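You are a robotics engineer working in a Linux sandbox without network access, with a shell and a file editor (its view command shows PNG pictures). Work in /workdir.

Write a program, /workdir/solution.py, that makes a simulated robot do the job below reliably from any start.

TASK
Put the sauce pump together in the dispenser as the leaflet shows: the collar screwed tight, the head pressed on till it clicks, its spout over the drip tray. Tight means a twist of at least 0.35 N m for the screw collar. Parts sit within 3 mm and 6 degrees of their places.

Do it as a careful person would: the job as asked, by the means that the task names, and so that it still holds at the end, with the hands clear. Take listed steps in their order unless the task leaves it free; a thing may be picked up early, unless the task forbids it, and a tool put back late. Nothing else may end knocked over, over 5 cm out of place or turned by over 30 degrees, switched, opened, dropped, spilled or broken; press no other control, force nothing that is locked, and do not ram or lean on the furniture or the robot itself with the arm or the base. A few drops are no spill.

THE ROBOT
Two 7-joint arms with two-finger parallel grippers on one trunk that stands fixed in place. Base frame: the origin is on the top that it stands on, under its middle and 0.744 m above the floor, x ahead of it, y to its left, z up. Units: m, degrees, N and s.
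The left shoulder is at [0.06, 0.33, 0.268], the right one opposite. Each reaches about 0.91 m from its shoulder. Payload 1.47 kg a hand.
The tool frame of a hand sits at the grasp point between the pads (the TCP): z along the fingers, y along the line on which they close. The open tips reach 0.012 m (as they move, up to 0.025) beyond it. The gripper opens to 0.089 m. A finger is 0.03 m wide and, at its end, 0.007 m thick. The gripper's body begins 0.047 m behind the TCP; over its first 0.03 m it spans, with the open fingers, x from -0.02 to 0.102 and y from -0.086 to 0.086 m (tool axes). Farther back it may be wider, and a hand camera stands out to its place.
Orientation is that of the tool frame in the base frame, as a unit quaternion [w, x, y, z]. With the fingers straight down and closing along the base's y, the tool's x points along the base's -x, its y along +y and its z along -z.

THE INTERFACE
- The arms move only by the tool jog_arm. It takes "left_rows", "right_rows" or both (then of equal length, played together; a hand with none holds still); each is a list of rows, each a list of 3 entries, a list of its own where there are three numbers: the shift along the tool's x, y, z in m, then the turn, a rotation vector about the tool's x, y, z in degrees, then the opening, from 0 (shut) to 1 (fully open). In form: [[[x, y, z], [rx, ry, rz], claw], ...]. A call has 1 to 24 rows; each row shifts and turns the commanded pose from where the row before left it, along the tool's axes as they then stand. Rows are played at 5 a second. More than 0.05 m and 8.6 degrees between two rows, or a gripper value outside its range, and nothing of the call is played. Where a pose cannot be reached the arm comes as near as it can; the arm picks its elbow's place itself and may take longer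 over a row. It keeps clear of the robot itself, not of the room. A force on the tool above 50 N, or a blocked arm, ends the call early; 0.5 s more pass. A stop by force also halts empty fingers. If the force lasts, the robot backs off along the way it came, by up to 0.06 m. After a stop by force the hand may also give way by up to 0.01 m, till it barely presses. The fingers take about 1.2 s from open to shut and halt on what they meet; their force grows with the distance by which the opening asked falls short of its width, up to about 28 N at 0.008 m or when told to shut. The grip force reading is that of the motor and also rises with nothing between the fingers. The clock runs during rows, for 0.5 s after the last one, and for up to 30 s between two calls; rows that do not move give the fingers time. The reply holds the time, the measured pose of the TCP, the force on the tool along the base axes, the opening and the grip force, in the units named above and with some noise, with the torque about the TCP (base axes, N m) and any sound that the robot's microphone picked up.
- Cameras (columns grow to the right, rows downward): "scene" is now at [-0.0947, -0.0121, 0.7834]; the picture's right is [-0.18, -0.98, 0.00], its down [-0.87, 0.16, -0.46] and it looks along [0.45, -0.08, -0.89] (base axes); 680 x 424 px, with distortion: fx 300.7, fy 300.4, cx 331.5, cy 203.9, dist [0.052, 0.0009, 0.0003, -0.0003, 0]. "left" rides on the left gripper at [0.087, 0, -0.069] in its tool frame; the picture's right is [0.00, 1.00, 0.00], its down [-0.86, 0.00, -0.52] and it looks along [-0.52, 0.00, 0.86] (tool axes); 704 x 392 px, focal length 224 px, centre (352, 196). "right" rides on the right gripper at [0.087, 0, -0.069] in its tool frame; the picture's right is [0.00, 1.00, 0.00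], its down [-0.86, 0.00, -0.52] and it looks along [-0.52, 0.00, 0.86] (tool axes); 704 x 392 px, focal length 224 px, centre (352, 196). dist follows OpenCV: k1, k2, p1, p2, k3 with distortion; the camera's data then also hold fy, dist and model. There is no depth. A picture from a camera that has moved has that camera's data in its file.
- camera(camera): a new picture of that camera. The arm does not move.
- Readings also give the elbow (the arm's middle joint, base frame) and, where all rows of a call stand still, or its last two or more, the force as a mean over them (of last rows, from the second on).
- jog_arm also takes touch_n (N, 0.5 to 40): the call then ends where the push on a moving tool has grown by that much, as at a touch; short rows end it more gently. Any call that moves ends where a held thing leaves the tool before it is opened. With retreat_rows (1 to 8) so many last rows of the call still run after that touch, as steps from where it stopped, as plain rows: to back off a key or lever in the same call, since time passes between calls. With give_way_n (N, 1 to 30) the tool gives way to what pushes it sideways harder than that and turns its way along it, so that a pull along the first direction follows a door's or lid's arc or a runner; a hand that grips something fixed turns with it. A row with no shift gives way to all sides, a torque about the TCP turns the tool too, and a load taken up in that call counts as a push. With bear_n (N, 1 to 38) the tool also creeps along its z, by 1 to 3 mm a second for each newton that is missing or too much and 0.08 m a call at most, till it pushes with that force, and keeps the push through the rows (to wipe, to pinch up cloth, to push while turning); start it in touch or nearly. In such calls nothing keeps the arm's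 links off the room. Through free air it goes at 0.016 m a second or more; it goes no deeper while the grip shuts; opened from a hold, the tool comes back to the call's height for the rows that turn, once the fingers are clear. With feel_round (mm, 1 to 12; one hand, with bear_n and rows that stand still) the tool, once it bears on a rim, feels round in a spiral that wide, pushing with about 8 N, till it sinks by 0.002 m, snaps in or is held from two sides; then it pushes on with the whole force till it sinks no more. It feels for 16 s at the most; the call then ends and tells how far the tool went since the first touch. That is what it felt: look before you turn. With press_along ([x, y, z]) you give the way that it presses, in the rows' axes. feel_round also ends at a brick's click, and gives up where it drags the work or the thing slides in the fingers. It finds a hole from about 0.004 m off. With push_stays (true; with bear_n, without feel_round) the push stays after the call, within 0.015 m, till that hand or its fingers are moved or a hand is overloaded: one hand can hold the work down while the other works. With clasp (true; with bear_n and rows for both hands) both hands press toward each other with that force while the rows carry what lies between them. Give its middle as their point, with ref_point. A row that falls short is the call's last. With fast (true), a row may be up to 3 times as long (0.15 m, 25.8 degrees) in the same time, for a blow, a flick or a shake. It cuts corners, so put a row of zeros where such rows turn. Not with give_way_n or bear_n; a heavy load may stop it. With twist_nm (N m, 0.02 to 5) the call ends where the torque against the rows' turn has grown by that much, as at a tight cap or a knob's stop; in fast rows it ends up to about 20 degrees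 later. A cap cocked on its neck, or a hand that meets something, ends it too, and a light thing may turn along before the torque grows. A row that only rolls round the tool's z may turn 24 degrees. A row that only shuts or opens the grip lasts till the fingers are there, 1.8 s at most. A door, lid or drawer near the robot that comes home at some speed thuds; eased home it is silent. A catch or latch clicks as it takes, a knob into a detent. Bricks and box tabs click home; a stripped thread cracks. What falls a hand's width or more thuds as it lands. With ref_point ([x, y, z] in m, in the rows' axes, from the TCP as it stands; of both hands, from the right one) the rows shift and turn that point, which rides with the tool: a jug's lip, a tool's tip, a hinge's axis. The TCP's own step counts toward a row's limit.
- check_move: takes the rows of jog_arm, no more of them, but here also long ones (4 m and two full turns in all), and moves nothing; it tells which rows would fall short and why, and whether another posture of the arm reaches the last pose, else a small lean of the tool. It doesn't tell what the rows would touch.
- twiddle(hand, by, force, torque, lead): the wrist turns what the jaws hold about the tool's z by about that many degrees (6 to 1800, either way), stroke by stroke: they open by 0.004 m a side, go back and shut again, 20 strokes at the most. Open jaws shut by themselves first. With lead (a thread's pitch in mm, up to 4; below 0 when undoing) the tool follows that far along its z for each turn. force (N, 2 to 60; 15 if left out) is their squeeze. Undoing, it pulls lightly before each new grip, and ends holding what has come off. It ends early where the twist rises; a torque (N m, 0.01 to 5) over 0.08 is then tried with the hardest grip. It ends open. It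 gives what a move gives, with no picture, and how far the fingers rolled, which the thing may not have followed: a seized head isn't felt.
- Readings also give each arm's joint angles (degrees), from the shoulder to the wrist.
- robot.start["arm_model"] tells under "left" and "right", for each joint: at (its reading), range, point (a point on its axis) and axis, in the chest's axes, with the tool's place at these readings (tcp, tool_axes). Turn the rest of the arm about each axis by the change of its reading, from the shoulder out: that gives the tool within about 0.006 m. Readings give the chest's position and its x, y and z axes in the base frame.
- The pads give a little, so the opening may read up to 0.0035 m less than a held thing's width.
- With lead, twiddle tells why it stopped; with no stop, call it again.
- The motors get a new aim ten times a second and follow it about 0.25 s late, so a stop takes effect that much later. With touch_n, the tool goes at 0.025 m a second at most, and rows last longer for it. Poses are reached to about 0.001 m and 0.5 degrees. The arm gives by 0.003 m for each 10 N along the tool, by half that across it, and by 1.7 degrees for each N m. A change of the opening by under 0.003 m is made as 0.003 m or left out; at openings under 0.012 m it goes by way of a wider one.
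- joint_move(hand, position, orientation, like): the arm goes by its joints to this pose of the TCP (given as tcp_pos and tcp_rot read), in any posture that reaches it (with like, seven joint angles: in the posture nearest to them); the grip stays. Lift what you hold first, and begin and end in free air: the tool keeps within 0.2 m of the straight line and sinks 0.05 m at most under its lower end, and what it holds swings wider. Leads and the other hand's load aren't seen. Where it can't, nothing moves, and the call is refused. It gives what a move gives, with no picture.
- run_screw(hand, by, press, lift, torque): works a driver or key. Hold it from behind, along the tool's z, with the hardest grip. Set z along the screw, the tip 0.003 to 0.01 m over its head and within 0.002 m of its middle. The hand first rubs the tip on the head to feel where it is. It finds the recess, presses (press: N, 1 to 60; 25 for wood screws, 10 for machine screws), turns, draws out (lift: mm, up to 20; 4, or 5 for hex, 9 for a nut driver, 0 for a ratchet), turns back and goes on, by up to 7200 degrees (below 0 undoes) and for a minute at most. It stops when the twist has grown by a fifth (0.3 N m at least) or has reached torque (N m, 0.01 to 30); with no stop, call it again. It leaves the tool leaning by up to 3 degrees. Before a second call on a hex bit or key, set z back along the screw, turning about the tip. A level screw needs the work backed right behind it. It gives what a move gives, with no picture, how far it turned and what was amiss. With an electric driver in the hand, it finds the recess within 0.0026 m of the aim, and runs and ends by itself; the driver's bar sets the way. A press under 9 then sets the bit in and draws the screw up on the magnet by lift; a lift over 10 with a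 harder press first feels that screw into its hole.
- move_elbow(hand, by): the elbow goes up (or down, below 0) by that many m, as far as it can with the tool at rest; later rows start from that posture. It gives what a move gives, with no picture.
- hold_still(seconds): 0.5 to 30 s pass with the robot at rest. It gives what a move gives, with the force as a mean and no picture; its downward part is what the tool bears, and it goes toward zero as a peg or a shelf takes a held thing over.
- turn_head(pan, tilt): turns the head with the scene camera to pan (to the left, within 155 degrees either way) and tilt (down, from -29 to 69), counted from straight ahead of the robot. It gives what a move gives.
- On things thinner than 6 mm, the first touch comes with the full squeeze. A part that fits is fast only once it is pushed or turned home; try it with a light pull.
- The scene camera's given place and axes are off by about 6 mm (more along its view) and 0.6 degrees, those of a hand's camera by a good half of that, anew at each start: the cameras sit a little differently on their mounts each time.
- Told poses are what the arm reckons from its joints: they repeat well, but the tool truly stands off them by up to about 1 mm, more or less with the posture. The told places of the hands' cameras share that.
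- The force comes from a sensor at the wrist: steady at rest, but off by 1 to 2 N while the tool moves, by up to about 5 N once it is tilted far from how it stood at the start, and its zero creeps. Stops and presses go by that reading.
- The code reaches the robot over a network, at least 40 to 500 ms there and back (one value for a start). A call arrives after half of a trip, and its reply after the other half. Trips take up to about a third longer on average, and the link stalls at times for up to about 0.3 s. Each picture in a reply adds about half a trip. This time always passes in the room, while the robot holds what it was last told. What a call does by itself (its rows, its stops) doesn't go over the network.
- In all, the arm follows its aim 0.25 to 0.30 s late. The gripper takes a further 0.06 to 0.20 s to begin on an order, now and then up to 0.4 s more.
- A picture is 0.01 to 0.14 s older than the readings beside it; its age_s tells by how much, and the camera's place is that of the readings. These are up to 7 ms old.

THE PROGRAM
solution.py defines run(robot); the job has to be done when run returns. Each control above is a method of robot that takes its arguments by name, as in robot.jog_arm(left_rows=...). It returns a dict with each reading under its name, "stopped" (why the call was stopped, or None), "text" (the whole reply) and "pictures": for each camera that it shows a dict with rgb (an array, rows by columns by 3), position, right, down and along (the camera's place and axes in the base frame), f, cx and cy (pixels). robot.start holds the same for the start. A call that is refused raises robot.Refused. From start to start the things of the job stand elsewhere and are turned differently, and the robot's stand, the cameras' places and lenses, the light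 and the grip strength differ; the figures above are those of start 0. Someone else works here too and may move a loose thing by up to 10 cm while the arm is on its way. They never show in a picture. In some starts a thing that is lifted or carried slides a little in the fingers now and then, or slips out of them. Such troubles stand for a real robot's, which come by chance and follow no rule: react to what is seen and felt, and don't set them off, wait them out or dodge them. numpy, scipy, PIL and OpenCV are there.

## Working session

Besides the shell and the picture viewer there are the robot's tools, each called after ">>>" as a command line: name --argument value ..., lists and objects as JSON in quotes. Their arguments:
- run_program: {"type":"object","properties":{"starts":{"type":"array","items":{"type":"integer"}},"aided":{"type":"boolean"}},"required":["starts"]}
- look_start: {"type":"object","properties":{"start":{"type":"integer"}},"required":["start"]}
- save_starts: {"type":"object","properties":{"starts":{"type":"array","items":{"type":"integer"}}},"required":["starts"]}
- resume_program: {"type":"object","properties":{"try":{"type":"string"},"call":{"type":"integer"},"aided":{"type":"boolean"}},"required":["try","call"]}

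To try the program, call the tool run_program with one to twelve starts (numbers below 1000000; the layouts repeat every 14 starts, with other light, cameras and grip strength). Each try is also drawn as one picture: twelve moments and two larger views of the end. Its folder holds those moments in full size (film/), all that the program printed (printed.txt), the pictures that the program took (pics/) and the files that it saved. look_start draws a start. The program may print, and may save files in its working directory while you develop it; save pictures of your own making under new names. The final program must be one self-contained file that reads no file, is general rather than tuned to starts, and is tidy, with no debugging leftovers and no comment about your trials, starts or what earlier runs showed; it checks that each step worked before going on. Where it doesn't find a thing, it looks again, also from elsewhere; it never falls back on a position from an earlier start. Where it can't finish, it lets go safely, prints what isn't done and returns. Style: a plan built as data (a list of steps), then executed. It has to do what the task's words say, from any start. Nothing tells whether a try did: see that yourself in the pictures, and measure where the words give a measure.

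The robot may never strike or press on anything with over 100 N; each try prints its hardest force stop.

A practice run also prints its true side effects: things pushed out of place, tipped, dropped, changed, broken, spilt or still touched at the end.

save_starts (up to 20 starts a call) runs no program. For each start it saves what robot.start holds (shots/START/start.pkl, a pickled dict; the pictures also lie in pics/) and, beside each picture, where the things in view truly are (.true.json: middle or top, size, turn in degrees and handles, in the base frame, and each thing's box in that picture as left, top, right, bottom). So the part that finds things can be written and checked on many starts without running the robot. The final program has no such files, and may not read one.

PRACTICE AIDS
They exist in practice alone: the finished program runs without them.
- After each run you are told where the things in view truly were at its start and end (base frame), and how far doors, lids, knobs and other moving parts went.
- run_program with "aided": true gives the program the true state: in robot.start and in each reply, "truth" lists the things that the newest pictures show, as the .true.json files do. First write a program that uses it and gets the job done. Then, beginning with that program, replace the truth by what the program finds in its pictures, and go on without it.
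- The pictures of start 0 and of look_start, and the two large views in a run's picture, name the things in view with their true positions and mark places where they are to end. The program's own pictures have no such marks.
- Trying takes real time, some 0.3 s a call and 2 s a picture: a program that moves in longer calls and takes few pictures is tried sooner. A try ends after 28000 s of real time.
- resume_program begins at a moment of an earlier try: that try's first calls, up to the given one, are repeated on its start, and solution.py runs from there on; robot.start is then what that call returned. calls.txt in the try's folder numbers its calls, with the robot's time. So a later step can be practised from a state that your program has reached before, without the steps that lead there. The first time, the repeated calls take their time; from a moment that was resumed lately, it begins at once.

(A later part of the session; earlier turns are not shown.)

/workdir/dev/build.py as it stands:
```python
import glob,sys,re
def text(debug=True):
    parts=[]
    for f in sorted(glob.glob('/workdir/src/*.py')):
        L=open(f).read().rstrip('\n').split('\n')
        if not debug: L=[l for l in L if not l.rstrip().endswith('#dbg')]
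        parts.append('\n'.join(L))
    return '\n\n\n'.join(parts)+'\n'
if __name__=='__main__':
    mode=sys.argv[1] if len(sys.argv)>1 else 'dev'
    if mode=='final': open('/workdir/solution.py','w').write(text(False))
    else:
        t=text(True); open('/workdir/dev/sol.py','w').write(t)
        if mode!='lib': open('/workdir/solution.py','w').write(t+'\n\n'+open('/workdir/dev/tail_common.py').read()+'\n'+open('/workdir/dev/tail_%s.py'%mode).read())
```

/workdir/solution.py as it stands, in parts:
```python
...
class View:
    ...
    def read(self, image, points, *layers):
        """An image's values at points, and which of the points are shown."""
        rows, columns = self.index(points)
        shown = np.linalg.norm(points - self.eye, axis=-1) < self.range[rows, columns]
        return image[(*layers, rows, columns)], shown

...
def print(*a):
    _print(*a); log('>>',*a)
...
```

```bash
cd /workdir; cat src/10_geometry.py src/20_shapes.py src/40_body.py
```

```text
# ---------------------------------------------------------------- geometry

X, Y, Z = np.eye(3)


def unit(vectors):
    return vectors / (np.linalg.norm(vectors, axis=-1, keepdims=True) + 1e-12)


def shift(offset):
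    """The pose, or stack of poses, that shifts by offset."""
    offset = np.asarray(offset, float)
    pose = np.tile(np.eye(4), offset.shape[:-1] + (1, 1))
    pose[..., :3, 3] = offset
    return pose


def turn(axis, degrees):
    """The pose, or stack of poses, that turns about an axis through the origin."""
    angle = np.radians(degrees)[..., None, None]
    skew = np.zeros((4, 4))
    skew[:3, :3] = np.cross(np.eye(3), axis)
    return np.eye(4) + np.sin(angle) * skew + (1 - np.cos(angle)) * (skew @ skew)


def frame(rotation, origin):
    pose = shift(origin)
    pose[:3, :3] = rotation
    return pose


def twist(step):
    """The pose for a shift and a rotation vector in radians."""
    return frame(Rotation.from_rotvec(step[3:]).as_matrix(), step[:3])


def carry(pose, points):
    return points @ np.swapaxes(pose[..., :3, :3], -1, -2) + pose[..., None, :3, 3]


def wrap(degrees):
    return (degrees + 180) % 360 - 180


def heading(vector):
    return np.degrees(np.arctan2(vector[..., 1], vector[..., 0]))


def lean(pose):
    """How far the z axis of a pose is from upright."""
    return np.degrees(np.arccos(np.clip(pose[..., 2, 2], -1, 1)))


def span(low, high, step):
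    return np.linspace(low, high, int(round((high - low) / step)) + 1)


def grid(*axes):
    return np.stack(np.meshgrid(*axes, indexing="ij"), -1).reshape(-1, len(axes)).astype(float)


def patch(reach, step):
    """Level offsets that fill a square."""
    side = span(-reach, reach, step)
    return grid(side, side, [0])


inverse = np.linalg.inv
DOWN = turn(Y, 180)


class Solid:
    """A convex body of one colour."""

    def __init__(self, corners, colour, spacing):
        hull = ConvexHull(corners)
        self.corners, self.colour = corners, colour
        self.planes = np.unique(hull.equations.round(6), axis=0)
        self.middle = (corners.min(0) + corners.max(0)) / 2
        self.radius = np.linalg.norm(corners - self.middle, axis=1).max()
        samples = []
        for face, neighbours in enumerate(hull.neighbors):
            for opposite, other in enumerate(neighbours):
                normals = hull.equations[[face, other], :3]
                if other > face and normals[0] @ normals[1] < 0.9999:
                    a, b = corners[np.delete(hull.simplices[face], opposite)]
                    count = int(np.ceil(np.linalg.norm(b - a) / spacing))
                    samples += [(a + (b - a) * (k + 0.5) / count, unit(b - a), *normals)
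                                for k in range(count)]
        self.edges = np.array(samples).transpose(1, 0, 2)
        self.core = self.middle + 0.8 * (corners - self.middle)

    def distance(self, points):
        return (points @ self.planes[:, :3].T + self.planes[:, 3]).max(-1)

    def outline(self, eye):
        """Points and tangents of the creases and of the silhouette."""
        points, along, one, other = self.edges
        sight = eye - points
        facing = ((one * sight).sum(1) > 0).astype(int) + ((other * sight).sum(1) > 0)
        crease = (one * other).sum(1) < 0.6
        keep = (facing == 1) | (crease & (facing == 2))
        tangents = np.where(crease[:, None], along, unit(np.cross(one + other, sight)))
        return points[keep], tangents[keep]

    def hides(self, points, eye):
        outside = points @ self.planes[:, :3].T + self.planes[:, 3] + 3e-4
        rate = (eye - points) @ self.planes[:, :3].T
        crossing = -outside / np.where(abs(rate) < 1e-12, 1e-12, rate)
        enter = np.where(rate < 0, crossing, 0).max(1)
        leave = np.where(rate >= 0, crossing, 1).min(1)
        return np.maximum(enter, 0) < np.minimum(leave, 1)


def box(xs, ys, zs, colour=None, spacing=0.008):
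    return Solid(grid(xs, ys, zs), colour, spacing)


def circle(z, radius, count=32):
    angle = np.arange(count) * 2 * np.pi / count
    return np.c_[radius * np.cos(angle), radius * np.sin(angle), np.full(count, z)]


def drum(profile, colour=None, pose=np.eye(4), count=24):
    """A solid of revolution from (height, radius) pairs."""
    rings = [circle(z, radius / np.cos(np.pi / count), count) for z, radius in profile]
    size = max(radius for _, radius in profile)
    return Solid(carry(pose, np.vstack(rings)), colour, max(0.002, size * 7 / count))


@dataclass(frozen=True, eq=False)
class Shape:
    """Convex solids, and the rims of the holes in them."""
    name: str
    solids: tuple
    rims: tuple = ()

    @cached_property
    def corners(self):
        return np.vstack([solid.corners for solid in self.solids])

    @cached_property
    def height(self):
        return self.corners[:, 2].max()

    def hides(self, points, eye):
        return np.any([solid.hides(points, eye) for solid in self.solids], axis=0)

    def outline(self, eye):
        pieces = [solid.outline(eye) for solid in self.solids]
        pieces += [(points, unit(np.cross(Z, points))) for points in self.rims]
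        points, tangents = (np.vstack(column) for column in zip(*pieces))
        seen = ~self.hides(points, eye)
        return points[seen], tangents[seen]


@dataclass(eq=False)
class Thing:
    shape: Shape
    pose: np.ndarray

    @property
    def middle(self):
        return self.pose[:3, 3] + self.pose[:3, 2] * self.shape.height / 2

    @property
    def corners(self):
        return carry(self.pose, self.shape.corners)

    def moved(self, motion):
        return Thing(self.shape, motion @ self.pose)

    def local(self, points):
        return (points - self.pose[:3, 3]) @ self.pose[:3, :3]

    def outline(self, eye):
        points, tangents = self.shape.outline(self.local(eye))
        return carry(self.pose, points), tangents @ self.pose[:3, :3].T

    def hides(self, points, eye):
        return self.shape.hides(self.local(points), self.local(eye))

    def distance(self, points, horizon=0.12):
        """Distance of points from the thing, told no farther than the horizon."""
        local = self.local(points)
        distance = np.full(points.shape[:-1], horizon)
        for solid in self.shape.solids:
            near = ((local - solid.middle) ** 2).sum(-1) < (solid.radius + horizon) ** 2
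            distance[near] = np.minimum(distance[near], solid.distance(local[near]))
        return distance
# ---------------------------------------------------------------- what the things look like

WHITE, STEEL, BLACK, GREEN, FLOOR = range(1, 6)


def rod(start, end, radius, colour):
    run = np.subtract(end, start)
    pose = shift(start) @ turn(Y, 90 - np.degrees(np.arctan2(run[2], run[0])))
    return drum([(0, radius), (np.linalg.norm(run), radius)], colour, pose, 12)


BARREL = Shape("barrel", (
    drum([(0, .0068), (.022, .0068)], WHITE),
    drum([(.022, .0068), (.033, .0154), (.094, .0154)], WHITE),
    drum([(.094, .0194), (.107, .0194)], WHITE)), (circle(.107, .0125),))
BALL = Shape("ball", (
    drum([(.007 * (1 - np.cos(a)), .007 * np.sin(a)) for a in np.radians(span(4, 176, 21.5))],
         STEEL, count=16),))
SPRING = Shape("spring", (drum([(0, .0108), (.042, .0108)], STEEL),))
PLUNGER = Shape("plunger", (
    drum([(0, .0115), (.015, .0115)], WHITE),
    drum([(.015, .006), (.055, .006)], STEEL),
    drum([(.055, .0048), (.0645, .0048), (.0655, .004)], STEEL, count=16)))
COLLAR = Shape("collar", (drum([(0, .0253), (.028, .0253)], BLACK, count=32),),
               (circle(.028, .007), circle(0, .021)))
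RING = Shape("portion ring", (drum([(0, .0123), (.014, .0123)], GREEN),),
             (circle(.014, .007), circle(0, .007)))
HEAD = Shape("head", (
    drum([(0, .0152), (.0197, .0152)], WHITE),
    drum([(.0197, .0179), (.0265, .0179), (.029, .016)], GREEN),
    rod((.014, 0, .014), (.076, 0, .017), .004, WHITE),
    rod((.076, 0, .017), (.083, 0, .004), .004, WHITE)))

DISPENSER = Shape("dispenser", (
    box((-.07, .125), (-.075, .075), (-.003, 0), FLOOR),
    box((.062, .118), (-.048, .048), (0, .005), FLOOR),
    drum([(0, .055), (.09, .055)], count=48),
    drum([(.09, .0565), (.0945, .0565)], count=48),
    drum([(.0945, .02), (.11, .02)])), (circle(.11, .0162),))
DEPTH, LENGTH = (-.465, .385), (-.65, .65)  # the counter that the dispenser is screwed to
SCREWS = grid((-.06, .1155), (-.0655, .0655), [0])
FITTINGS = Shape("screws", tuple(drum([(0, .0035), (.002, .0035)], pose=shift(screw), count=8)
                                 for screw in SCREWS))
STAND = Shape("drying stand", (
    box((-.104, .104), (-.0315, .0315), (0, .008), FLOOR),
    drum([(.008, .0195), (.062, .0195)], pose=shift(-.075 * X)),
    drum([(.008, .006), (.016, .006)], count=12),
    drum([(.008, .006), (.016, .006)], pose=shift(.07 * X), count=12)))
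CARD = np.array([(x, y, z) for x in (-.21, .21) for y, z in ((-.0965, 0), (.038, .265))])
LEAFLET = Shape("leaflet", (Solid(np.vstack([CARD, CARD + .001 * Y]), None, .012),))
TENT = Shape("leaflet with its prop", (
    Solid(np.vstack([CARD, grid((-.21, .21), [.0965], [0])]), None, .02),))
FOOT = Shape("foot of an arm", (drum([(-.012, .065), (.016, .065)]),))
FOOTPLATE = Shape("footplate", (box((-.072, .072), (-.072, .072), (-.008, 0)),))

FULL_OPENING = 0.0887


def fingertip(width):
    """How far the fingertips reach beyond the TCP at an opening."""
    return np.sqrt(0.055 ** 2 - (width / 2 - 0.0087) ** 2) - 0.030


@lru_cache(maxsize=None)
def fingers(width):
    """The two finger plates with their pads, in the tool frame."""
    tip, solids = fingertip(width), []
    for side in (1, -1):
        face, seam, back = side * (width / 2 + np.array([0.0003, 0.002, 0.008]))
        solids += [box((-.015, .015), (seam, back), (tip - .04, tip), spacing=0.002),
                   box((-.014, .014), (face, seam), (tip - .039, tip - .001), spacing=0.002)]
    return Shape("fingers", tuple(solids))
# ---------------------------------------------------------------- the robot's body

# Capsules in mm.  Links: (link, end, end, radius) of the right arm stretched upward.
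LINKS = (
    (0, (0, 0, 10), (0, 0, 150), 48), (0, (-50, 0, 45), (-85, 0, 45), 25),
    (1, (0, 0, 160), (0, -8, 240), 47), (1, (0, -22, 268), (0, 35, 268), 52),
    (2, (0, 78, 268), (0, 78, 375), 48), (2, (0, 60, 385), (0, 0, 390), 48),
    (2, (0, 0, 400), (0, 0, 450), 46), (3, (0, 0, 450), (52, 30, 550), 46),
    (3, (52, 35, 561), (52, -15, 561), 46), (4, (52, -58, 561), (0, -50, 615), 44),
    (4, (-15, -50, 630), (-25, 5, 640), 46), (4, (-25, 0, 640), (-25, 0, 745), 46),
    (5, (-25, -10, 760), (-25, -55, 820), 32), (5, (-25, -55, 830), (-25, -50, 903), 38),
    (6, (-25, -20, 903), (-25, 20, 903), 44), (6, (-25, 0, 903), (-101, 0, 905), 45),
    (6, (-101, 0, 895), (-101, 0, 965), 44))
# The gripper with its camera, in the tool frame.
GRIPPER = (
    ((0, 0, -170), (0, 0, -150), 40), ((0, 48, -165), (0, 48, -165), 12),
    ((0, -48, -165), (0, -48, -165), 12), ((0, -14, -125), (0, 14, -125), 40),
    ((0, -22, -92), (0, 22, -92), 31), ((0, -30, -67), (0, 30, -67), 23),
    ((-36, 0, -92), (-36, 0, -108), 20), ((88, -4, -80), (88, 4, -80), 19),
    ((35, 0, -122), (80, 0, -87), 9))
MAST = (((0, 0, 10), (0, 0, 65), 50), ((35, 0, 120), (-70, 0, 120), 35),
        ((-10, 0, 130), (-150, 0, 740), 25))
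HEAD_BALL = (-0.14, 0, 0.78, 0.12)
TOOL = 7
LINK_MARGIN, GRIPPER_MARGIN, FINGER_MARGIN = 0.012, 0.006, 0.0005
ELBOW_SWINGS = (0, -30, 30, -60, 60)


def capsule(one, other, radius):
    """Balls (x, y, z, radius in m) that fill a capsule given in mm."""
    count = int(np.ceil(np.linalg.norm(np.subtract(one, other)) / (0.8 * radius))) + 1
    return np.c_[np.linspace(one, other, count), np.full(count, radius)] / 1000


def finger_balls(width):
    """Balls that fill both fingers and their linkage, in the tool frame."""
    y, z = 500 * width, 1000 * fingertip(width)
    plate = grid(np.linspace(-11, 11, 4), [y + 4], np.linspace(z - 36, z - 4, 5), [4]) / 1000
    back = grid((-6, 6), [y + 8], (z - 24, z - 33), [7]) / 1000
    knuckles = np.linspace((0, y + 12, z - 48, 14), (0, y + 30, z - 78, 14), 4) / 1000
    one = np.vstack([plate, back, knuckles, (0, y / 2000 + 0.035, -0.08, 0.014)])
    return np.vstack([one, one * (1, -1, 1, 1)])


def filling(shape):
    """Balls that fill a part, in its own frame."""
    balls = []
    for solid in shape.solids:
        low, high = solid.corners.min(0), solid.corners.max(0)
        radius = (high - low).min() / 2
        counts = np.ceil((high - low) / radius - 1.01).astype(int)
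        balls.append(grid(*map(np.linspace, low + radius, high - radius, counts), [radius]))
    return np.vstack(balls)


def gaps(balls, others):
    """For each ball, the gap to the nearest of the others."""
    a, b = balls[..., :3].astype(np.float32), others[..., :3].astype(np.float32)
    square = a @ np.swapaxes(-2 * b, -1, -2)
    square += (a * a).sum(-1)[..., None] + 1e-6
    square += (b * b).sum(-1)[..., None, :]
    distance = np.sqrt(square, out=square)
    distance -= others[..., None, :, 3]
    return distance.min(-1) - balls[..., 3]


MAST_BALLS = np.vstack([capsule(*entry) for entry in MAST])
GRIPPER_BALLS = np.vstack([capsule(*entry) for entry in GRIPPER])


class Arm:
    """Kinematics and bulk of one arm.  Postures are rows of seven joint angles."""

    def __init__(self, model, chest):
        self.limits = np.array(model["range"], float)
        self.axes, self.points, undo = [], [], np.eye(4)
        for axis, point, angle in zip(unit(np.array(model["axis"])), model["point"] + chest,
                                      model["at"]):
            self.axes.append(undo[:3, :3] @ axis)
            self.points.append(carry(undo, point[None])[0])
            undo = undo @ shift(point) @ turn(axis, -angle) @ shift(-point)
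        self.axes, self.points = np.array(self.axes), np.array(self.points)
        axes = Rotation.from_matrix(np.transpose(model["tool_axes"])).as_matrix()
        self.stretched = undo @ frame(axes, model["tcp"] + chest)
        self.base = self.points[0] * (1, 1, 0)
        mirror = (1, -np.sign(self.base[1]), 1, 1)
        capsules = [capsule(*entry[1:]) * mirror + np.r_[self.base, 0] for entry in LINKS]
        self.link_balls = np.vstack(capsules)
        self.link_of = np.repeat([entry[0] for entry in LINKS], [len(c) for c in capsules])
        self.column = np.vstack([capsule((0, 0, 10), (0, 0, 240), 50), (0, 0, 0.28, 0.068)])
        self.column[:, :3] += self.base

    def frames(self, postures):
        """How each link has moved from the stretched posture; last, the tool's pose."""
        frames = [np.broadcast_to(np.eye(4), postures.shape[:-1] + (4, 4))]
        for joint, (axis, point) in enumerate(zip(self.axes, self.points)):
            motion = turn(axis, postures[..., joint])
            motion[..., :3, 3] = point - motion[..., :3, :3] @ point
            frames.append(frames[-1] @ motion)
        frames[TOOL] = frames[TOOL] @ self.stretched
        return np.stack(frames, -3)

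    def tool(self, postures):
        return self.frames(postures)[..., TOOL, :, :]

    def balls(self, postures, width, load=np.zeros((0, 4))):
        """The arm's balls in each posture, and each ball's link and safety margin."""
        groups = (self.link_balls, GRIPPER_BALLS, finger_balls(width), load)
        balls = np.vstack(groups)
        links = np.r_[self.link_of, [TOOL] * (len(balls) - len(self.link_of))]
        margins = np.repeat((LINK_MARGIN, GRIPPER_MARGIN, FINGER_MARGIN, 0), list(map(len, groups)))
        frames = self.frames(postures)
        placed = np.tile(balls, postures.shape[:-1] + (1, 1))
        for link in range(1, TOOL + 1):
            own = links == link
            placed[..., own, :3] = carry(frames[..., link, :, :], balls[own, :3])
        return placed, links, margins

    def solve(self, goals, postures, freedom=np.ones(7), rounds=8):
        """Postures near the given ones that put the tool at the goals, and which are usable."""
        for _ in range(rounds):
            frames = self.frames(postures)
            tool, rotations = frames[:, TOOL], frames[:, :TOOL, :3, :3]
            axes = np.einsum("njab,jb->nja", rotations, self.axes)
            points = np.einsum("njab,jb->nja", rotations, self.points) + frames[:, :TOOL, :3, 3]
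            slope = np.concatenate([np.cross(axes, tool[:, None, :3, 3] - points), 0.2 * axes], 2)
            slope *= freedom[:, None]
            turned = Rotation.from_matrix(goals[:, :3, :3] @ tool[:, :3, :3].transpose(0, 2, 1))
            error = np.c_[goals[:, :3, 3] - tool[:, :3, 3], 0.2 * turned.as_rotvec()]
            miss = np.linalg.norm(error, axis=1)
            damping = (1e-5 + 0.1 * miss ** 2)[:, None, None] * np.eye(6)
            square = slope.transpose(0, 2, 1) @ slope
            step = slope @ np.linalg.solve(square + damping, error[..., None])
            postures = postures + np.degrees(step[..., 0]) * freedom
        return postures, miss < 5e-4

    def postures(self, goals, swings=ELBOW_SWINGS):
        """Elbow-up postures for the goals, one for each swing, and the goal each one is for."""
        which = np.repeat(np.arange(len(goals)), len(swings))
        goals, swing = goals[which], np.tile(swings, len(goals))
        wrist = goals[:, :3, 3] - 0.2465 * goals[:, :3, 2] - self.base
        reach, way = np.hypot(wrist[:, 0], wrist[:, 1]), self.axes[0, 2]
        shoulder = np.interp(reach, (0.15, 0.7), (-45, 45))
        elbow = np.interp(reach, (0.15, 0.7), (150, 55))
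        seeds = np.c_[way * (heading(wrist) + swing), shoulder, -way * swing, elbow, 0 * swing,
                      180 - shoulder - elbow, 0 * swing]
        roll = heading((inverse(self.tool(seeds)) @ goals)[:, :3, 0])
        seeds[:, 6] = roll * (self.axes[6] @ self.stretched[:3, 2])
        postures, reached = self.solve(goals, seeds, np.array([1, 1, 0.05, 1, 1, 1, 1]), 16)
        postures = wrap(postures)
        usable = reached & np.isfinite(self.strain(postures))
        return postures[usable], which[usable]

    def strain(self, postures):
        """The cost of awkward postures; infinite near a joint's end, stretched or wrist-locked."""
        room = np.minimum(postures - self.limits[:, 0], self.limits[:, 1] - postures).min(-1)
        room = np.minimum.reduce([room - 14, postures[..., 3] - 30, abs(postures[..., 5]) - 10])
        cost = np.exp(-np.maximum(room, 0) / 12) + (abs(postures[..., [2, 4]]).sum(-1) / 120) ** 2
        return np.where(room > 0, cost, np.inf)
```

```bash
cd /workdir; cat src/30_vision.py
```

```text
# ---------------------------------------------------------------- pictures and edges

BINS = 12
IN_PLACE = np.zeros((1, 3))
MOUNT_SLACK = np.r_[[0.005] * 3, np.radians([0.4] * 3)]


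def slack(x=0.0, y=0.0, z=0.0, rx=0.0, ry=0.0, rz=0.0):
    """How far a pose may be off, along and about three axes."""
    return np.r_[x, y, z, np.radians([rx, ry, rz])] + 1e-6


@dataclass(eq=False)
class Mount:
    """Where a camera sits on what carries it."""
    pose: np.ndarray


def told_pose(picture):
    axes = np.transpose([picture[key] for key in ("right", "down", "along")])
    return frame(Rotation.from_matrix(axes).as_matrix(), picture["position"])


class View:
    """A picture without distortion, its camera, and the balls of the robot that block it."""

    def __init__(self, picture, carrier, mount, balls, width=None):
        self.carrier, self.mount, self.balls, self.width = carrier, mount, balls, width
        self.focal = np.array([picture["f"], picture.get("fy", picture["f"])])
        self.centre = np.array([picture["cx"], picture["cy"]]) - 0.5
        self.rgb = np.asarray(picture["rgb"], np.uint8)
        self.field = np.full(self.rgb.shape[:2], 255, np.uint8)
        if "dist" in picture:
            lens = (np.vstack([np.c_[np.diag(self.focal), self.centre], Z]),
                    np.array(picture["dist"]))
            self.rgb, self.field = cv2.undistort(self.rgb, *lens), cv2.undistort(self.field, *lens)
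        if width is not None:
            self.field[int(0.87 * len(self.field)):] = 0  # the gripper's own body
        self.size = np.array(self.rgb.shape[1::-1])
        self.glitters = {}
        self.uncover()

    @property
    def pose(self):
        return self.carrier @ self.mount.pose

    @property
    def eye(self):
        return self.pose[:3, 3]

    def project(self, points):
        local = (points - self.eye) @ self.pose[:3, :3]
        return local[..., :2] / np.maximum(local[..., 2:], 1e-4) * self.focal + self.centre

    def index(self, points):
        """Row and column of the pixels that show points."""
        pixels = np.clip(np.rint(self.project(points)), 0, self.size - 1).astype(int)
        return pixels[..., 1], pixels[..., 0]

    def paint(self, canvas, points, value):
        """Fills the outline of the points' convex hull, as far as it lies before the camera."""
        depth = (points - self.eye) @ self.pose[:3, 2] - 0.01
        front, back = depth > 0, depth <= 0
        if front.any():
            share = (depth[front, None] / (depth[front, None] - depth[back]))[..., None]
            cuts = points[front, None] * (1 - share) + points[back] * share
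            pixels = self.project(np.vstack([points[front], cuts.reshape(-1, 3)]))
            hull = cv2.convexHull(np.rint(pixels * 8).astype(np.int32))
            cv2.fillConvexPoly(canvas, hull, value, shift=3)

    def uncover(self):
        """Works out, for each pixel, how far the view is free of the robot."""
        self.range = np.full(self.rgb.shape[:2], 9.0, np.float32)
        sight, radii = self.balls[:, :3] - self.eye, self.balls[:, 3]
        distance, pose = np.linalg.norm(sight, axis=1), self.pose
        across = unit(np.cross(sight, pose[:3, 1]))
        axes = np.stack([across, np.cross(unit(sight), across), across], 1)
        for k in np.argsort(radii - distance):
            if sight[k] @ pose[:3, 2] > 1.1 * radii[k]:
                radius = radii[k] / np.sqrt(1 - (radii[k] / distance[k]) ** 2)
                rim = self.balls[k, :3] + circle(0, radius, 12) @ axes[k]
                self.paint(self.range, rim, distance[k] - 0.7 * radii[k])
        self.range = cv2.erode(self.range * (self.field == 255), np.ones((5, 5)), borderValue=0)

    def blot(self, thing, border):
        """The pixels that a thing and a border round it take up; of its floors, only the rims."""
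        blot = np.zeros(self.field.shape, bool)
        for solid in thing.shape.solids:
            layer = np.zeros_like(self.field)
            outward = border * np.sign(solid.corners - solid.middle)
            self.paint(layer, carry(thing.pose, solid.corners + outward), 1)
            if solid.colour == FLOOR:
                face = (solid.corners - 1.5 * outward * (1, 1, 0))[outward[:, 2] > 0]
                self.paint(layer, carry(thing.pose, face), 0)
            blot |= layer > 0
        return blot

    def cover(self, things, border=0.003, sparing=None):
        """Blanks out things that are accounted for, except where a spared one is before them."""
        self.uncover()
        spared = sparing and self.blot(sparing, 0.0015)
        for thing in things:
            blank = self.blot(thing, border)
            if sparing and not thing.hides(sparing.middle[None], self.eye)[0]:
                blank &= ~spared
            self.range[blank] = 0

    def read(self, image, points, *layers):
        """An image's values at points, and which of the points are shown."""
        rows, columns = self.index(points)
        shown = np.linalg.norm(points - self.eye, axis=-1) < self.range[rows, columns]
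        return image[(*layers, rows, columns)], shown

    def shows(self, points):
        return self.read(self.range, points)[1]

    @cached_property
    def tone(self):
        return cv2.GaussianBlur(np.sqrt(self.rgb.astype(np.float32) / 255), (0, 0), 0.6)

    @cached_property
    def slopes(self):
        return [cv2.Scharr(self.tone, -1, *order, scale=1 / 32) for order in ((1, 0), (0, 1))]

    @cached_property
    def edginess(self):
        """For each direction and pixel, how clear an edge runs there (0 to 255)."""
        du, dv = self.slopes
        uu, uv, vv = ((a * b).sum(2) for a, b in ((du, du), (du, dv), (dv, dv)))
        total = uu + vv
        floor = 0.02 ** 2 + 0.15 * cv2.dilate(total, np.ones((3, 3)))
        layers = []
        for angle in np.arange(BINS) * np.pi / BINS:
            cos, sin = float(np.cos(angle)), float(np.sin(angle))
            across = cos * cos * uu + 2 * cos * sin * uv + sin * sin * vv
            layers.append((255 * across / (across + 5 * (total - across) + floor)).clip(0, 255))
        return np.array(layers).astype(np.uint8)

    @cached_property
    def greenness(self):
        red, green, blue = np.moveaxis(np.log(self.tone + 0.05), 2, 0)
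        return np.clip((green - np.maximum(red, blue) - 0.015) / 0.04, 0, 1)

    @cached_property
    def blueness(self):
        red, _, blue = np.moveaxis(np.log(self.tone + 0.05), 2, 0)
        return np.clip((blue - red - 0.03) / 0.12, 0, 1)

    @cached_property
    def paleness(self):
        """How pale each pixel is, once print and thin dark lines are filled in."""
        return cv2.morphologyEx(np.log(self.tone.min(2) + 0.1), cv2.MORPH_CLOSE, np.ones((7, 7)))

    def stir(self, reach):
        """For each pixel, how strong an edge that is not blanked out lies within reach (0 to 1)."""
        du, dv = self.slopes
        strength = np.sqrt((du * du + dv * dv).sum(2)) * (self.range > 1)
        disc = cv2.getStructuringElement(cv2.MORPH_ELLIPSE, (2 * int(reach) + 1,) * 2)
        return np.clip((cv2.dilate(strength, disc) - 0.03) / 0.06, 0, 1)

    def glitter(self, window):
        """How much the picture changes every way within a window, beyond its grain (0 to 1)."""
        if window not in self.glitters:
            grey = self.tone.mean(2)
            change = cv2.cornerMinEigenVal(grey, window).clip(0)
            light = cv2.blur(grey * grey, (window, window)) + 0.005
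            change = (change - 2 * np.quantile(change * light, 0.3) / light).clip(0)
            self.glitters[window] = change / (change + 0.012 ** 2)
        return self.glitters[window]

    def outline(self, thing, screens=()):
        """The thing's edge points that no screen hides, and their normals in the picture."""
        points, tangents = thing.outline(self.eye)
        for screen in screens:
            seen = ~screen.hides(points, self.eye)
            points, tangents = points[seen], tangents[seen]
        along = unit(self.project(points + 1e-4 * tangents) - self.project(points))
        return points, np.c_[-along[:, 1], along[:, 0]]

    def silhouette(self, thing):
        """The points where the thing ends in the picture, and their outward normals."""
        points, normals = self.outline(thing)
        beyond = self.eye + 2 * (points - self.eye)
        aside = 0.0015 * normals @ self.pose[:3, :2].T
        ahead, behind = (thing.hides(beyond + side * aside, self.eye) for side in (1, -1))
        return points[ahead != behind], (normals * np.where(ahead, -1, 1)[:, None])[ahead != behind]

    def step_across(self, image, points, outward, depth):
        """How much greater an image is just inside silhouette points than just outside."""
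        pixels = self.project(points).astype(np.float32)
        inner, outer = (cv2.remap(image, pixels + (side * outward).astype(np.float32), None,
                                  cv2.INTER_LINEAR) for side in (-depth, depth))
        return inner - outer

    def nearest_edges(self, points, normals, reach):
        """Distance in pixels along the normals to the best edge nearby, and its weight."""
        steps = span(-reach - 1, reach + 1, 0.25)
        line = np.float32(self.project(points)[:, None] + steps[:, None] * normals[:, None])
        tones = cv2.remap(self.tone, line[..., 0], line[..., 1], cv2.INTER_CUBIC,
                          borderMode=cv2.BORDER_REPLICATE)
        slope = np.linalg.norm(tones[:, 4:] - tones[:, :-4], axis=2)
        before, here, after, steps = slope[:, :-2], slope[:, 1:-1], slope[:, 2:], steps[3:-3]
        peaks = np.where((here >= before) & (here > after), here, 0)
        best = np.arange(len(points)), np.argmax(peaks * np.exp(-0.5 * (steps / reach) ** 2), 1)
        bend = np.minimum(before[best] - 2 * here[best] + after[best], -1e-9)
        offset = steps[best[1]] + np.clip(0.125 * (before[best] - after[best]) / bend, -0.2, 0.2)
        return offset, np.clip(peaks[best] / 0.08, 0, 1)


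def evidence(gauge):
    """Makes a measure for a thing at many offsets: the mean of what the gauge reads in the
    views, held down where they show little of it, the more so the stricter it is."""
    def measure(thing, views, offsets=IN_PLACE, strictness=0.25):
        found, asked = np.zeros(len(offsets)), 0.2
        for view in views:
            values, shown = gauge(thing, view, offsets[:, None])
            count = max(shown.shape[1], 1)
            share = shown.sum(1) / count
            found = found + share * (values * shown).sum(1) / count
            asked = asked + share * (share + strictness * (1 - share))
        return found / asked
    return measure


@evidence
def support(thing, view, offsets):
    """Edges along the thing's outline."""
    points, normals = view.outline(thing)
    bins = np.rint(heading(normals) * BINS / 180).astype(int) % BINS
    values, shown = view.read(view.edginess, points + offsets, bins)
    return values / 255, shown


@evidence
def pallor(thing, view, offsets):
    """The thing standing out pale from its surroundings."""
    points, outward = view.silhouette(thing)
    step = view.step_across(view.paleness, points + offsets, outward, 3)
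    return np.clip(step / 0.2, -1, 1), view.shows(points + offsets)


@evidence
def verdure(thing, view, offsets):
    """Green on the thing's green solid; of an upturned head, on what shows of its rim."""
    solid = next(solid for solid in thing.shape.solids if solid.colour == GREEN)
    points, first = solid.core, thing.shape.solids[0]
    if solid is not first and lean(thing.pose) > 135:
        rim = 0.9 * solid.corners + 0.1 * solid.middle
        points = rim[~first.hides(rim, thing.local(view.eye))]
    return view.read(view.greenness, carry(thing.pose, points) + offsets)


@evidence
def azure(thing, view, offsets):
    """Blue all over the thing's first solid."""
    core = thing.shape.solids[0].core
    points = grid(*map(np.linspace, core.min(0), core.max(0), (9, 3, 1)))
    return view.read(view.blueness, carry(thing.pose, points) + offsets)


@evidence
def sparkle(thing, view, offsets):
    """Glints all over a steel thing, and none round it."""
    scale = view.focal[0] / np.linalg.norm(thing.middle - view.eye)
    glitter = view.glitter(2 * int(np.clip(0.002 * scale, 1, 4)) + 1)
    points, outward = view.silhouette(thing)
    outward = outward @ view.pose[:3, :2].T
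    inner, shown = view.read(glitter, points - 0.002 * outward + offsets)
    outer = [np.multiply(*view.read(glitter, points + way * outward + offsets))
             for way in (0.003, 0.005)]
    return inner - 0.8 * sum(outer), shown


def search(candidates, views, offsets, measure=support):
    """The candidate and offset that measure best, of equals the least moved, and that measure."""
    scores = np.array([measure(thing, views, offsets) for thing in candidates])
    scores -= 0.001 * np.linalg.norm(offsets, axis=1)
    which, where = np.unravel_index(scores.argmax(), scores.shape)
    return candidates[which].moved(shift(offsets[where])), scores.max()


def likeliest(findings):
    """Of pairs of a thing and its measure, the one that measures best."""
    return max(findings, key=lambda finding: finding[1], default=(None, 0))


def align(thing, views, leeway, axes=np.eye(3), screens=(), calibrate=False,
          reaches=(3, 2, 2, 1.5, 1.5)):
    """Fits the thing's pose to the edges in the views, within a leeway along the given axes.

    With calibrate, the views' common mount is fitted too, also to the fingers that they show.
    """
    thing = replace(thing)
    stiffness = np.r_[leeway, MOUNT_SLACK if calibrate else slack()] ** -2.0
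    gone = np.zeros(12)
    for reach in reaches:
        slopes, offsets, weights = [np.zeros((0, 12))], [[]], [[]]
        for view in views:
            points, normals = view.outline(thing, screens)
            shown = view.shows(points)
            sights = [(points[shown], normals[shown], 1)]
            if calibrate:
                sights.append((*finger_edges(view), 0))
            for points, normals, free in sights:
                if len(points):
                    offset, weight = view.nearest_edges(points, normals, reach)
                    local = (points - view.eye) @ view.pose[:3, :3]
                    pull = normals * view.focal / local[:, 2:]
                    pull = np.c_[pull, -(pull * local[:, :2]).sum(1) / local[:, 2]]
                    push = free * pull @ view.pose[:3, :3].T
                    slopes.append(np.c_[push @ axes, np.cross(points - thing.middle, push) @ axes,
                                        -pull, -np.cross(local, pull)])
                    offsets.append(offset)
                    weights.append(weight ** 2)
        slopes, offsets, weights = (np.concatenate(rows) for rows in (slopes, offsets, weights))
        step = np.zeros(12)
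        for scale in (reach, reach / 2, reach / 3, reach / 4):
            trust = weights / (1 + ((offsets - slopes @ step) / scale) ** 2)
            step = np.linalg.solve(slopes.T * trust @ slopes + np.diag(stiffness),
                                   slopes.T * trust @ offsets - stiffness * gone)
        gone += step
        pivot = frame(axes, thing.middle)
        thing.pose = pivot @ twist(step[:6]) @ inverse(pivot) @ thing.pose
        if calibrate:
            views[0].mount.pose = views[0].mount.pose @ twist(step[6:])
    return thing


def finger_edges(view):
    """The points and normals where a hand camera sees its own fingertips against the scene."""
    own = Thing(fingers(view.width), view.carrier)
    points, outward = view.silhouette(own)
    local = own.local(points)
    depth = np.where(abs(local[:, 1]) > view.width / 2 + 0.004, 0.015, 0.03)
    keep = local[:, 2] > fingertip(view.width) - depth
    return points[keep], outward[keep]


def centre_on_fingers(view):
    """Shifts a hand camera's mount roughly into place: where its dark fingers show best."""
    points, outward = finger_edges(view)
    offsets = grid(*[span(-0.012, 0.012, 0.0008)] * 3)
    points = points - (offsets @ view.pose[:3, :3].T)[:, None]
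    step = view.step_across(np.log(view.tone.max(2) + 0.05), points, outward, 1.5)
    view.mount.pose = view.mount.pose @ shift(offsets[np.clip(step, -0.4, 0.4).sum(1).argmin()])
    view.uncover()
```

```bash
cd /workdir; cp -r src /tmp/src_ctx10_a; python dev/build.py final; wc solution.py; awk 'length>100' solution.py | wc -l; grep -n -E "log\(|TAG|TRUTH|PROBE|wrong\(|fmt\(|dbg|record\(|keep_st|open\(|pickle" solution.py | grep -v "np.log"; python -m pyflakes solution.py 2>&1 | head; python - <<'E'
import ast,re
src=open('/workdir/solution.py').read()
t=ast.parse(src)
names=set()
for n in ast.walk(t):
    if isinstance(n,(ast.FunctionDef,ast.ClassDef)): names.add(n.name)
for n in t.body:
    if isinstance(n,ast.Assign):
        for x in ast.walk(n):
            if isinstance(x,ast.Name) and isinstance(x.ctx,ast.Store): names.add(x.id)
print([n for n in names if len(re.findall(r'\b'+n+r'\b',src))<2])
# unused locals
for f in ast.walk(t):
    if isinstance(f,ast.FunctionDef):
        st={x.id for x in ast.walk(f) if isinstance(x,ast.Name) and isinstance(x.ctx,ast.Store)}|{a.arg for a in f.args.args}
        ld={x.id for x in ast.walk(f) if isinstance(x,ast.Name) and isinstance(x.ctx,ast.Load)}
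        u=st-ld-{'_','self'}
        if u: print(f.name,u)
import builtins
allst={x.id for x in ast.walk(t) if isinstance(x,ast.Name) and isinstance(x.ctx,ast.Store)}|names|{a.arg for a in ast.walk(t) if isinstance(a,ast.arg)}|{ (a.asname or a.name) for a in ast.walk(t) if isinstance(a,ast.alias)}|{h.name for h in ast.walk(t) if isinstance(h,ast.ExceptHandler)}
print({x.id for x in ast.walk(t) if isinstance(x,ast.Name) and isinstance(x.ctx,ast.Load)}-allst-set(dir(builtins)))
E
```

```text
  2441  13359 110457 solution.py
0
python3.13: No module named pyflakes
[]
set()
```

>>> run_program --starts '[300,301,302,303,304,305,306,307,308,309,310,311]'

```text
start 300: the program ran to its end; ended at 618 s after 354 calls; force stops 0; side effects: none; picture: runs/051_start300/film.png
truly, at the start (base frame, m): pump barrel middle [0.584, 0.22, 0.046], turned 135.0 degrees; valve ball middle [0.647, 0.403, 0.0], turned 126.0 degrees; pump spring middle [0.205, 0.223, 0.003], turned 53.0 degrees; pump plunger middle [0.12, 0.097, 0.025], turned -47.0 degrees; portion ring middle [0.359, 0.318, 0.0], turned -147.0 degrees; screw collar middle [0.06, -0.16, 0.007], turned 30.0 degrees; pump head middle [0.026, 0.133, 0.007], turned -106.0 degrees; sauce pump leaflet middle [0.573, -0.039, 0.125], turned -127.0 degrees
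truly, at the end (base frame, m): pump plunger middle [0.336, 0.128, 0.134], turned -75.0 degrees; portion ring middle [0.336, 0.128, 0.131], turned -161.0 degrees; screw collar middle [0.336, 0.129, 0.11], turned -111.0 degrees; pump head middle [0.317, 0.157, 0.17], turned -147.0 degrees
The pump is put together.

start 301: the program ran to its end; ended at 584 s after 328 calls; force stops 0; side effects: none; picture: runs/051_start301/film.png
truly, at the start (base frame, m): pump barrel middle [0.799, 0.279, 0.048], turned -146.0 degrees; valve ball middle [0.471, 0.263, 0.001], turned -62.0 degrees; pump spring middle [0.353, 0.217, 0.005], turned 163.0 degrees; pump plunger middle [0.384, 0.238, 0.027], turned 92.0 degrees; portion ring middle [0.312, 0.284, 0.001], turned 119.0 degrees; screw collar middle [0.185, 0.148, 0.008], turned -128.0 degrees; pump head middle [0.18, -0.028, 0.009], turned -109.0 degrees; sauce pump leaflet middle [0.545, -0.144, 0.127], turned -167.0 degrees; drying stand middle [0.641, 0.166, 0.025], turned -168.0 degrees
truly, at the end (base frame, m): portion ring middle [0.409, 0.079, 0.132], turned 102.0 degrees; screw collar middle [0.409, 0.079, 0.111], turned 28.0 degrees; pump head middle [0.401, 0.112, 0.171], turned -167.0 degrees; sauce pump leaflet middle [0.545, -0.144, 0.127], turned -167.0 degrees
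Trying to slide the portion ring onto the stem: the portion ring has moved.
The pump is put together.

start 302: the program ran to its end; ended at 630 s after 377 calls; force stops 0; side effects: none; picture: runs/051_start302/film.png
truly, at the start (base frame, m): pump barrel middle [0.201, -0.155, 0.056], turned 37.0 degrees; valve ball middle [0.456, -0.175, 0.001], turned -16.0 degrees; pump spring middle [0.514, -0.263, 0.015], turned 38.0 degrees; pump plunger middle [0.822, -0.258, 0.027], turned -100.0 degrees; portion ring middle [0.627, -0.277, 0.001], turned -7.0 degrees; screw collar middle [0.753, -0.276, 0.008], turned 163.0 degrees; pump head middle [0.776, -0.119, 0.009], turned -163.0 degrees; drying stand middle [0.299, -0.165, 0.025], turned 9.0 degrees
truly, at the end (base frame, m): pump barrel middle [0.576, -0.082, 0.068], turned 74.0 degrees; valve ball middle [0.576, -0.082, 0.053], turned 88.0 degrees; portion ring middle [0.576, -0.082, 0.132], turned 157.0 degrees; screw collar middle [0.576, -0.082, 0.111], turned -3.0 degrees; pump head middle [0.571, -0.116, 0.171], turned -7.0 degrees
Trying to slide the portion ring onto the stem: the portion ring has slipped out of the fingers.
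The pump is put together.

start 303: the program ran to its end; ended at 643 s after 345 calls; force stops 0; side effects: none; picture: runs/051_start303/film.png
truly, at the start (base frame, m): pump barrel middle [0.306, 0.258, 0.061], turned 32.0 degrees; valve ball middle [0.366, 0.43, 0.007], turned -65.0 degrees; pump spring middle [0.451, 0.276, 0.021], turned -69.0 degrees; pump plunger middle [-0.099, -0.116, 0.032], turned -71.0 degrees; portion ring middle [0.064, 0.221, 0.007], turned -55.0 degrees; screw collar middle [0.203, 0.35, 0.014], turned 158.0 degrees; pump head middle [0.125, -0.02, 0.014], turned 31.0 degrees; sauce pump leaflet middle [0.501, 0.031, 0.132], turned -139.0 degrees; drying stand middle [0.39, 0.318, 0.031], turned -130.0 degrees
truly, at the end (base frame, m): pump barrel middle [0.245, 0.144, 0.073], turned 33.0 degrees; valve ball middle [0.245, 0.144, 0.058], turned -166.0 degrees; pump spring middle [0.244, 0.143, 0.088], turned -121.0 degrees; pump plunger middle [0.245, 0.145, 0.141], turned -130.0 degrees; portion ring middle [0.245, 0.145, 0.138], turned -143.0 degrees; screw collar middle [0.244, 0.145, 0.117], turned -58.0 degrees; pump head middle [0.219, 0.168, 0.176], turned -133.0 degrees; sauce pump leaflet middle [0.501, 0.031, 0.132], turned -139.0 degrees
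The pump is put together.

start 304: the program ran to its end; ended at 701 s after 354 calls; force stops 0; side effects: none; picture: runs/051_start304/film.png
truly, at the start (base frame, m): pump barrel middle [0.141, -0.22, 0.051], turned -19.0 degrees; pump spring middle [0.236, 0.133, 0.018], turned 12.0 degrees; pump plunger middle [0.107, -0.079, 0.03], turned 105.0 degrees; portion ring middle [0.294, -0.325, 0.004], turned 12.0 degrees; screw collar middle [0.4, -0.23, 0.011], turned 149.0 degrees; pump head middle [0.471, -0.393, 0.012], turned -32.0 degrees; sauce pump leaflet middle [0.508, 0.052, 0.13], turned -42.0 degrees
truly, at the end (base frame, m): pump plunger middle [0.282, -0.098, 0.139], turned 122.0 degrees; portion ring middle [0.282, -0.098, 0.135], turned 19.0 degrees; screw collar middle [0.282, -0.098, 0.114], turned -32.0 degrees; pump head middle [0.255, -0.119, 0.174], turned -52.0 degrees; sauce pump leaflet middle [0.508, 0.052, 0.13], turned -42.0 degrees
The pump is put together.

start 305: the program ran to its end; ended at 466 s after 287 calls; force stops 0; side effects: none; picture: runs/051_start305/film.png
truly, at the start (base frame, m): pump barrel middle [0.287, 0.002, 0.047], turned -97.0 degrees; valve ball middle [0.299, -0.304, 0.001], turned -156.0 degrees; pump spring middle [0.231, 0.102, 0.015], turned -81.0 degrees; pump plunger middle [0.127, -0.08, 0.026], turned -142.0 degrees; portion ring middle [0.426, -0.388, 0.001], turned -168.0 degrees; screw collar middle [0.472, -0.226, 0.008], turned 68.0 degrees; pump head middle [0.532, -0.495, 0.008], turned 146.0 degrees; sauce pump leaflet middle [0.594, -0.027, 0.126], turned -38.0 degrees
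truly, at the end (base frame, m): pump plunger middle [0.326, -0.158, 0.135], turned -122.0 degrees; portion ring middle [0.326, -0.158, 0.132], turned -133.0 degrees; screw collar middle [0.326, -0.159, 0.111], turned -114.0 degrees; pump head middle [0.297, -0.178, 0.171], turned -55.0 degrees
The pump is put together.

start 306: the program did not end by itself; ended at 153 s after 52 calls; force stops 0; side effects: none; picture: runs/051_start306/film.png
truly, at the start (base frame, m): pump barrel middle [0.09, -0.003, 0.048], turned -29.0 degrees; valve ball middle [0.236, -0.017, 0.001], turned -74.0 degrees; pump spring middle [-0.002, -0.201, 0.015], turned 68.0 degrees; pump plunger middle [0.047, -0.559, 0.027], turned -129.0 degrees; portion ring middle [0.233, -0.474, 0.001], turned 162.0 degrees; screw collar middle [0.259, -0.56, 0.008], turned -141.0 degrees; pump head middle [0.186, -0.68, 0.009], turned 143.0 degrees; sauce pump leaflet middle [0.393, -0.275, 0.127], turned -92.0 degrees; drying stand middle [0.172, -0.02, 0.025], turned -93.0 degrees
truly, at the end (base frame, m): pump barrel middle [0.09, -0.003, 0.048], turned -29.0 degrees; valve ball middle [0.236, -0.017, 0.001], turned -74.0 degrees; pump spring middle [-0.002, -0.201, 0.015], turned 68.0 degrees; pump plunger middle [0.047, -0.559, 0.027], turned -129.0 degrees; portion ring middle [0.233, -0.474, 0.001], turned 162.0 degrees; screw collar middle [0.259, -0.56, 0.008], turned -141.0 degrees; pump head middle [0.186, -0.68, 0.009], turned 143.0 degrees; sauce pump leaflet middle [0.393, -0.275, 0.127], turned -92.0 degrees

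start 307: the program ran to its end; ended at 498 s after 326 calls; force stops 0; side effects: none; picture: runs/051_start307/film.png
truly, at the start (base frame, m): pump barrel middle [0.168, 0.122, 0.044], turned -39.0 degrees; pump spring middle [0.006, -0.121, 0.011], turned 86.0 degrees; pump plunger middle [0.403, -0.206, 0.023], turned 142.0 degrees; portion ring middle [0.079, -0.219, -0.003], turned -134.0 degrees; screw collar middle [0.241, -0.297, 0.004], turned 124.0 degrees; pump head middle [0.395, -0.327, 0.005], turned 16.0 degrees; sauce pump leaflet middle [0.491, 0.01, 0.123], turned -59.0 degrees
truly, at the end (base frame, m): pump plunger middle [0.264, -0.09, 0.132], turned 139.0 degrees; portion ring middle [0.265, -0.09, 0.128], turned 117.0 degrees; screw collar middle [0.265, -0.09, 0.107], turned -52.0 degrees; pump head middle [0.238, -0.113, 0.167], turned -49.0 degrees; sauce pump leaflet middle [0.491, 0.01, 0.123], turned -59.0 degrees
Trying to press the head on till it clicks: the head is not where it was.
The pump is put together.

start 308: the program ran to its end; ended at 558 s after 351 calls; force stops 0; side effects: none; picture: runs/051_start308/film.png
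truly, at the start (base frame, m): pump barrel middle [0.212, 0.294, 0.049], turned 155.0 degrees; valve ball middle [0.214, -0.119, 0.01], turned 26.0 degrees; pump spring middle [0.304, -0.215, 0.017], turned -61.0 degrees; pump plunger middle [0.199, -0.37, 0.028], turned -49.0 degrees; portion ring middle [0.243, -0.406, 0.003], turned 4.0 degrees; screw collar middle [0.441, -0.43, 0.01], turned 79.0 degrees; pump head middle [0.349, -0.343, 0.01], turned 7.0 degrees; sauce pump leaflet middle [0.6, -0.043, 0.128], turned -82.0 degrees
truly, at the end (base frame, m): pump barrel middle [0.307, -0.079, 0.069], turned 124.0 degrees; pump plunger middle [0.29, -0.418, 0.004], turned -128.0 degrees; portion ring middle [0.318, -0.53, 0.003], turned -32.0 degrees; screw collar middle [0.441, -0.43, 0.01], turned 79.0 degrees; pump head middle [0.349, -0.343, 0.01], turned 7.0 degrees; sauce pump leaflet middle [0.6, -0.043, 0.128], turned -82.0 degrees
Trying to push the plunger into the barrel: the plunger has slipped out of the fingers.
Trying to push the plunger into the barrel: the fingers did not close on the plunger.
Trying to push the plunger into the barrel: the fingers did not close on the plunger.
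Trying to push the plunger into the barrel: the fingers did not close on the plunger.
Trying to push the plunger into the barrel: the fingers did not close on the plunger.
Trying to push the plunger into the barrel: the fingers did not close on the plunger.
Trying to push the plunger into the barrel: the fingers did not close on the plunger.
Trying to push the plunger into the barrel: the fingers did not close on the plunger.
Trying to push the plunger into the barrel: the fingers did not close on the plunger.
Trying to push the plunger into the barrel: the fingers did not close on the plunger.
Trying to push the plunger into the barrel: the fingers did not close on the plunger.
Trying to push the plunger into the barrel: the fingers did not close on the plunger.
Trying to push the plunger into the barrel: the fingers did not close on the plunger.
Trying to push the plunger into the barrel: the fingers did not close on the plunger.
Trying to push the plunger into the barrel: the fingers did not close on the plunger.
Trying to push the plunger into the barrel: the fingers did not close on the plunger.
Not done: push the plunger into the barrel; screw the collar tight on the neck; slide the portion ring onto the stem; press the head on till it clicks; point the spout over the drip tray; take the hands clear.

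start 309: the program ran to its end; ended at 502 s after 308 calls; force stops 0; side effects: none; picture: runs/051_start309/film.png
truly, at the start (base frame, m): pump barrel middle [0.322, -0.002, 0.045], turned 49.0 degrees; valve ball middle [0.063, 0.141, -0.001], turned 152.0 degrees; pump spring middle [0.155, -0.143, 0.013], turned -136.0 degrees; pump plunger middle [0.439, -0.334, 0.024], turned -117.0 degrees; portion ring middle [0.517, -0.478, -0.001], turned -9.0 degrees; screw collar middle [0.332, -0.342, 0.006], turned -148.0 degrees; pump head middle [0.566, -0.292, 0.006], turned -7.0 degrees; sauce pump leaflet middle [0.637, -0.067, 0.124], turned -55.0 degrees; drying stand middle [0.174, 0.015, 0.023], turned -58.0 degrees
truly, at the end (base frame, m): pump plunger middle [0.332, -0.175, 0.133], turned -86.0 degrees; portion ring middle [0.333, -0.175, 0.13], turned 91.0 degrees; screw collar middle [0.333, -0.175, 0.109], turned -64.0 degrees; pump head middle [0.303, -0.194, 0.168], turned -58.0 degrees
Trying to slide the portion ring onto the stem: the portion ring has slipped out of the fingers.
The pump is put together.

start 310: the program ran to its end; ended at 733 s after 352 calls; force stops 0; side effects: none; picture: runs/051_start310/film.png
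truly, at the start (base frame, m): pump barrel middle [0.097, -0.216, 0.05], turned 106.0 degrees; valve ball middle [0.347, -0.143, 0.006], turned 6.0 degrees; pump spring middle [0.482, -0.212, 0.017], turned -70.0 degrees; pump plunger middle [0.176, -0.286, 0.029], turned -111.0 degrees; portion ring middle [0.419, -0.384, 0.003], turned -172.0 degrees; screw collar middle [0.492, -0.337, 0.01], turned 30.0 degrees; pump head middle [0.555, -0.466, 0.011], turned -60.0 degrees; sauce pump leaflet middle [0.535, 0.056, 0.129], turned -53.0 degrees; drying stand middle [0.163, -0.062, 0.027], turned -46.0 degrees
truly, at the end (base frame, m): pump barrel middle [0.358, -0.214, 0.07], turned 120.0 degrees; pump plunger middle [0.359, -0.214, 0.138], turned -82.0 degrees; portion ring middle [0.359, -0.214, 0.134], turned -142.0 degrees; screw collar middle [0.359, -0.214, 0.113], turned -127.0 degrees; pump head middle [0.334, -0.239, 0.173], turned -45.0 degrees
The pump is put together.

start 311: the program ran to its end; ended at 732 s after 351 calls; force stops 0; side effects: none; picture: runs/051_start311/film.png
truly, at the start (base frame, m): pump barrel middle [0.252, -0.211, 0.044], turned -60.0 degrees; valve ball middle [0.172, -0.236, -0.003], turned -96.0 degrees; pump spring middle [0.551, -0.18, 0.011], turned 118.0 degrees; pump plunger middle [0.47, -0.092, 0.023], turned -166.0 degrees; portion ring middle [0.419, -0.477, -0.003], turned -17.0 degrees; screw collar middle [0.327, -0.387, 0.004], turned 115.0 degrees; pump head middle [0.652, -0.255, 0.005], turned 124.0 degrees; sauce pump leaflet middle [0.545, 0.081, 0.123], turned -41.0 degrees; drying stand middle [0.19, -0.088, 0.021], turned -37.0 degrees
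truly, at the end (base frame, m): pump barrel middle [0.407, -0.207, 0.064], turned -34.0 degrees; valve ball middle [0.407, -0.207, 0.048], turned -23.0 degrees; portion ring middle [0.407, -0.207, 0.128], turned 36.0 degrees; screw collar middle [0.407, -0.206, 0.107], turned -19.0 degrees; pump head middle [0.387, -0.235, 0.167], turned -37.0 degrees
Parking the left arm: there is no free way for the left arm.
Parking the left arm: there is no free way for the left arm.
Parking the left arm: there is no free way for the left arm.
Parking the left arm: there is no free way for the left arm.
Parking the left arm: there is no free way for the left arm.
Parking the left arm: there is no free way for the left arm.
Parking the left arm: there is no free way for the left arm.
Parking the left arm: there is no free way for the left arm.
Parking the left arm: there is no free way for the left arm.
The pump is put together.
```

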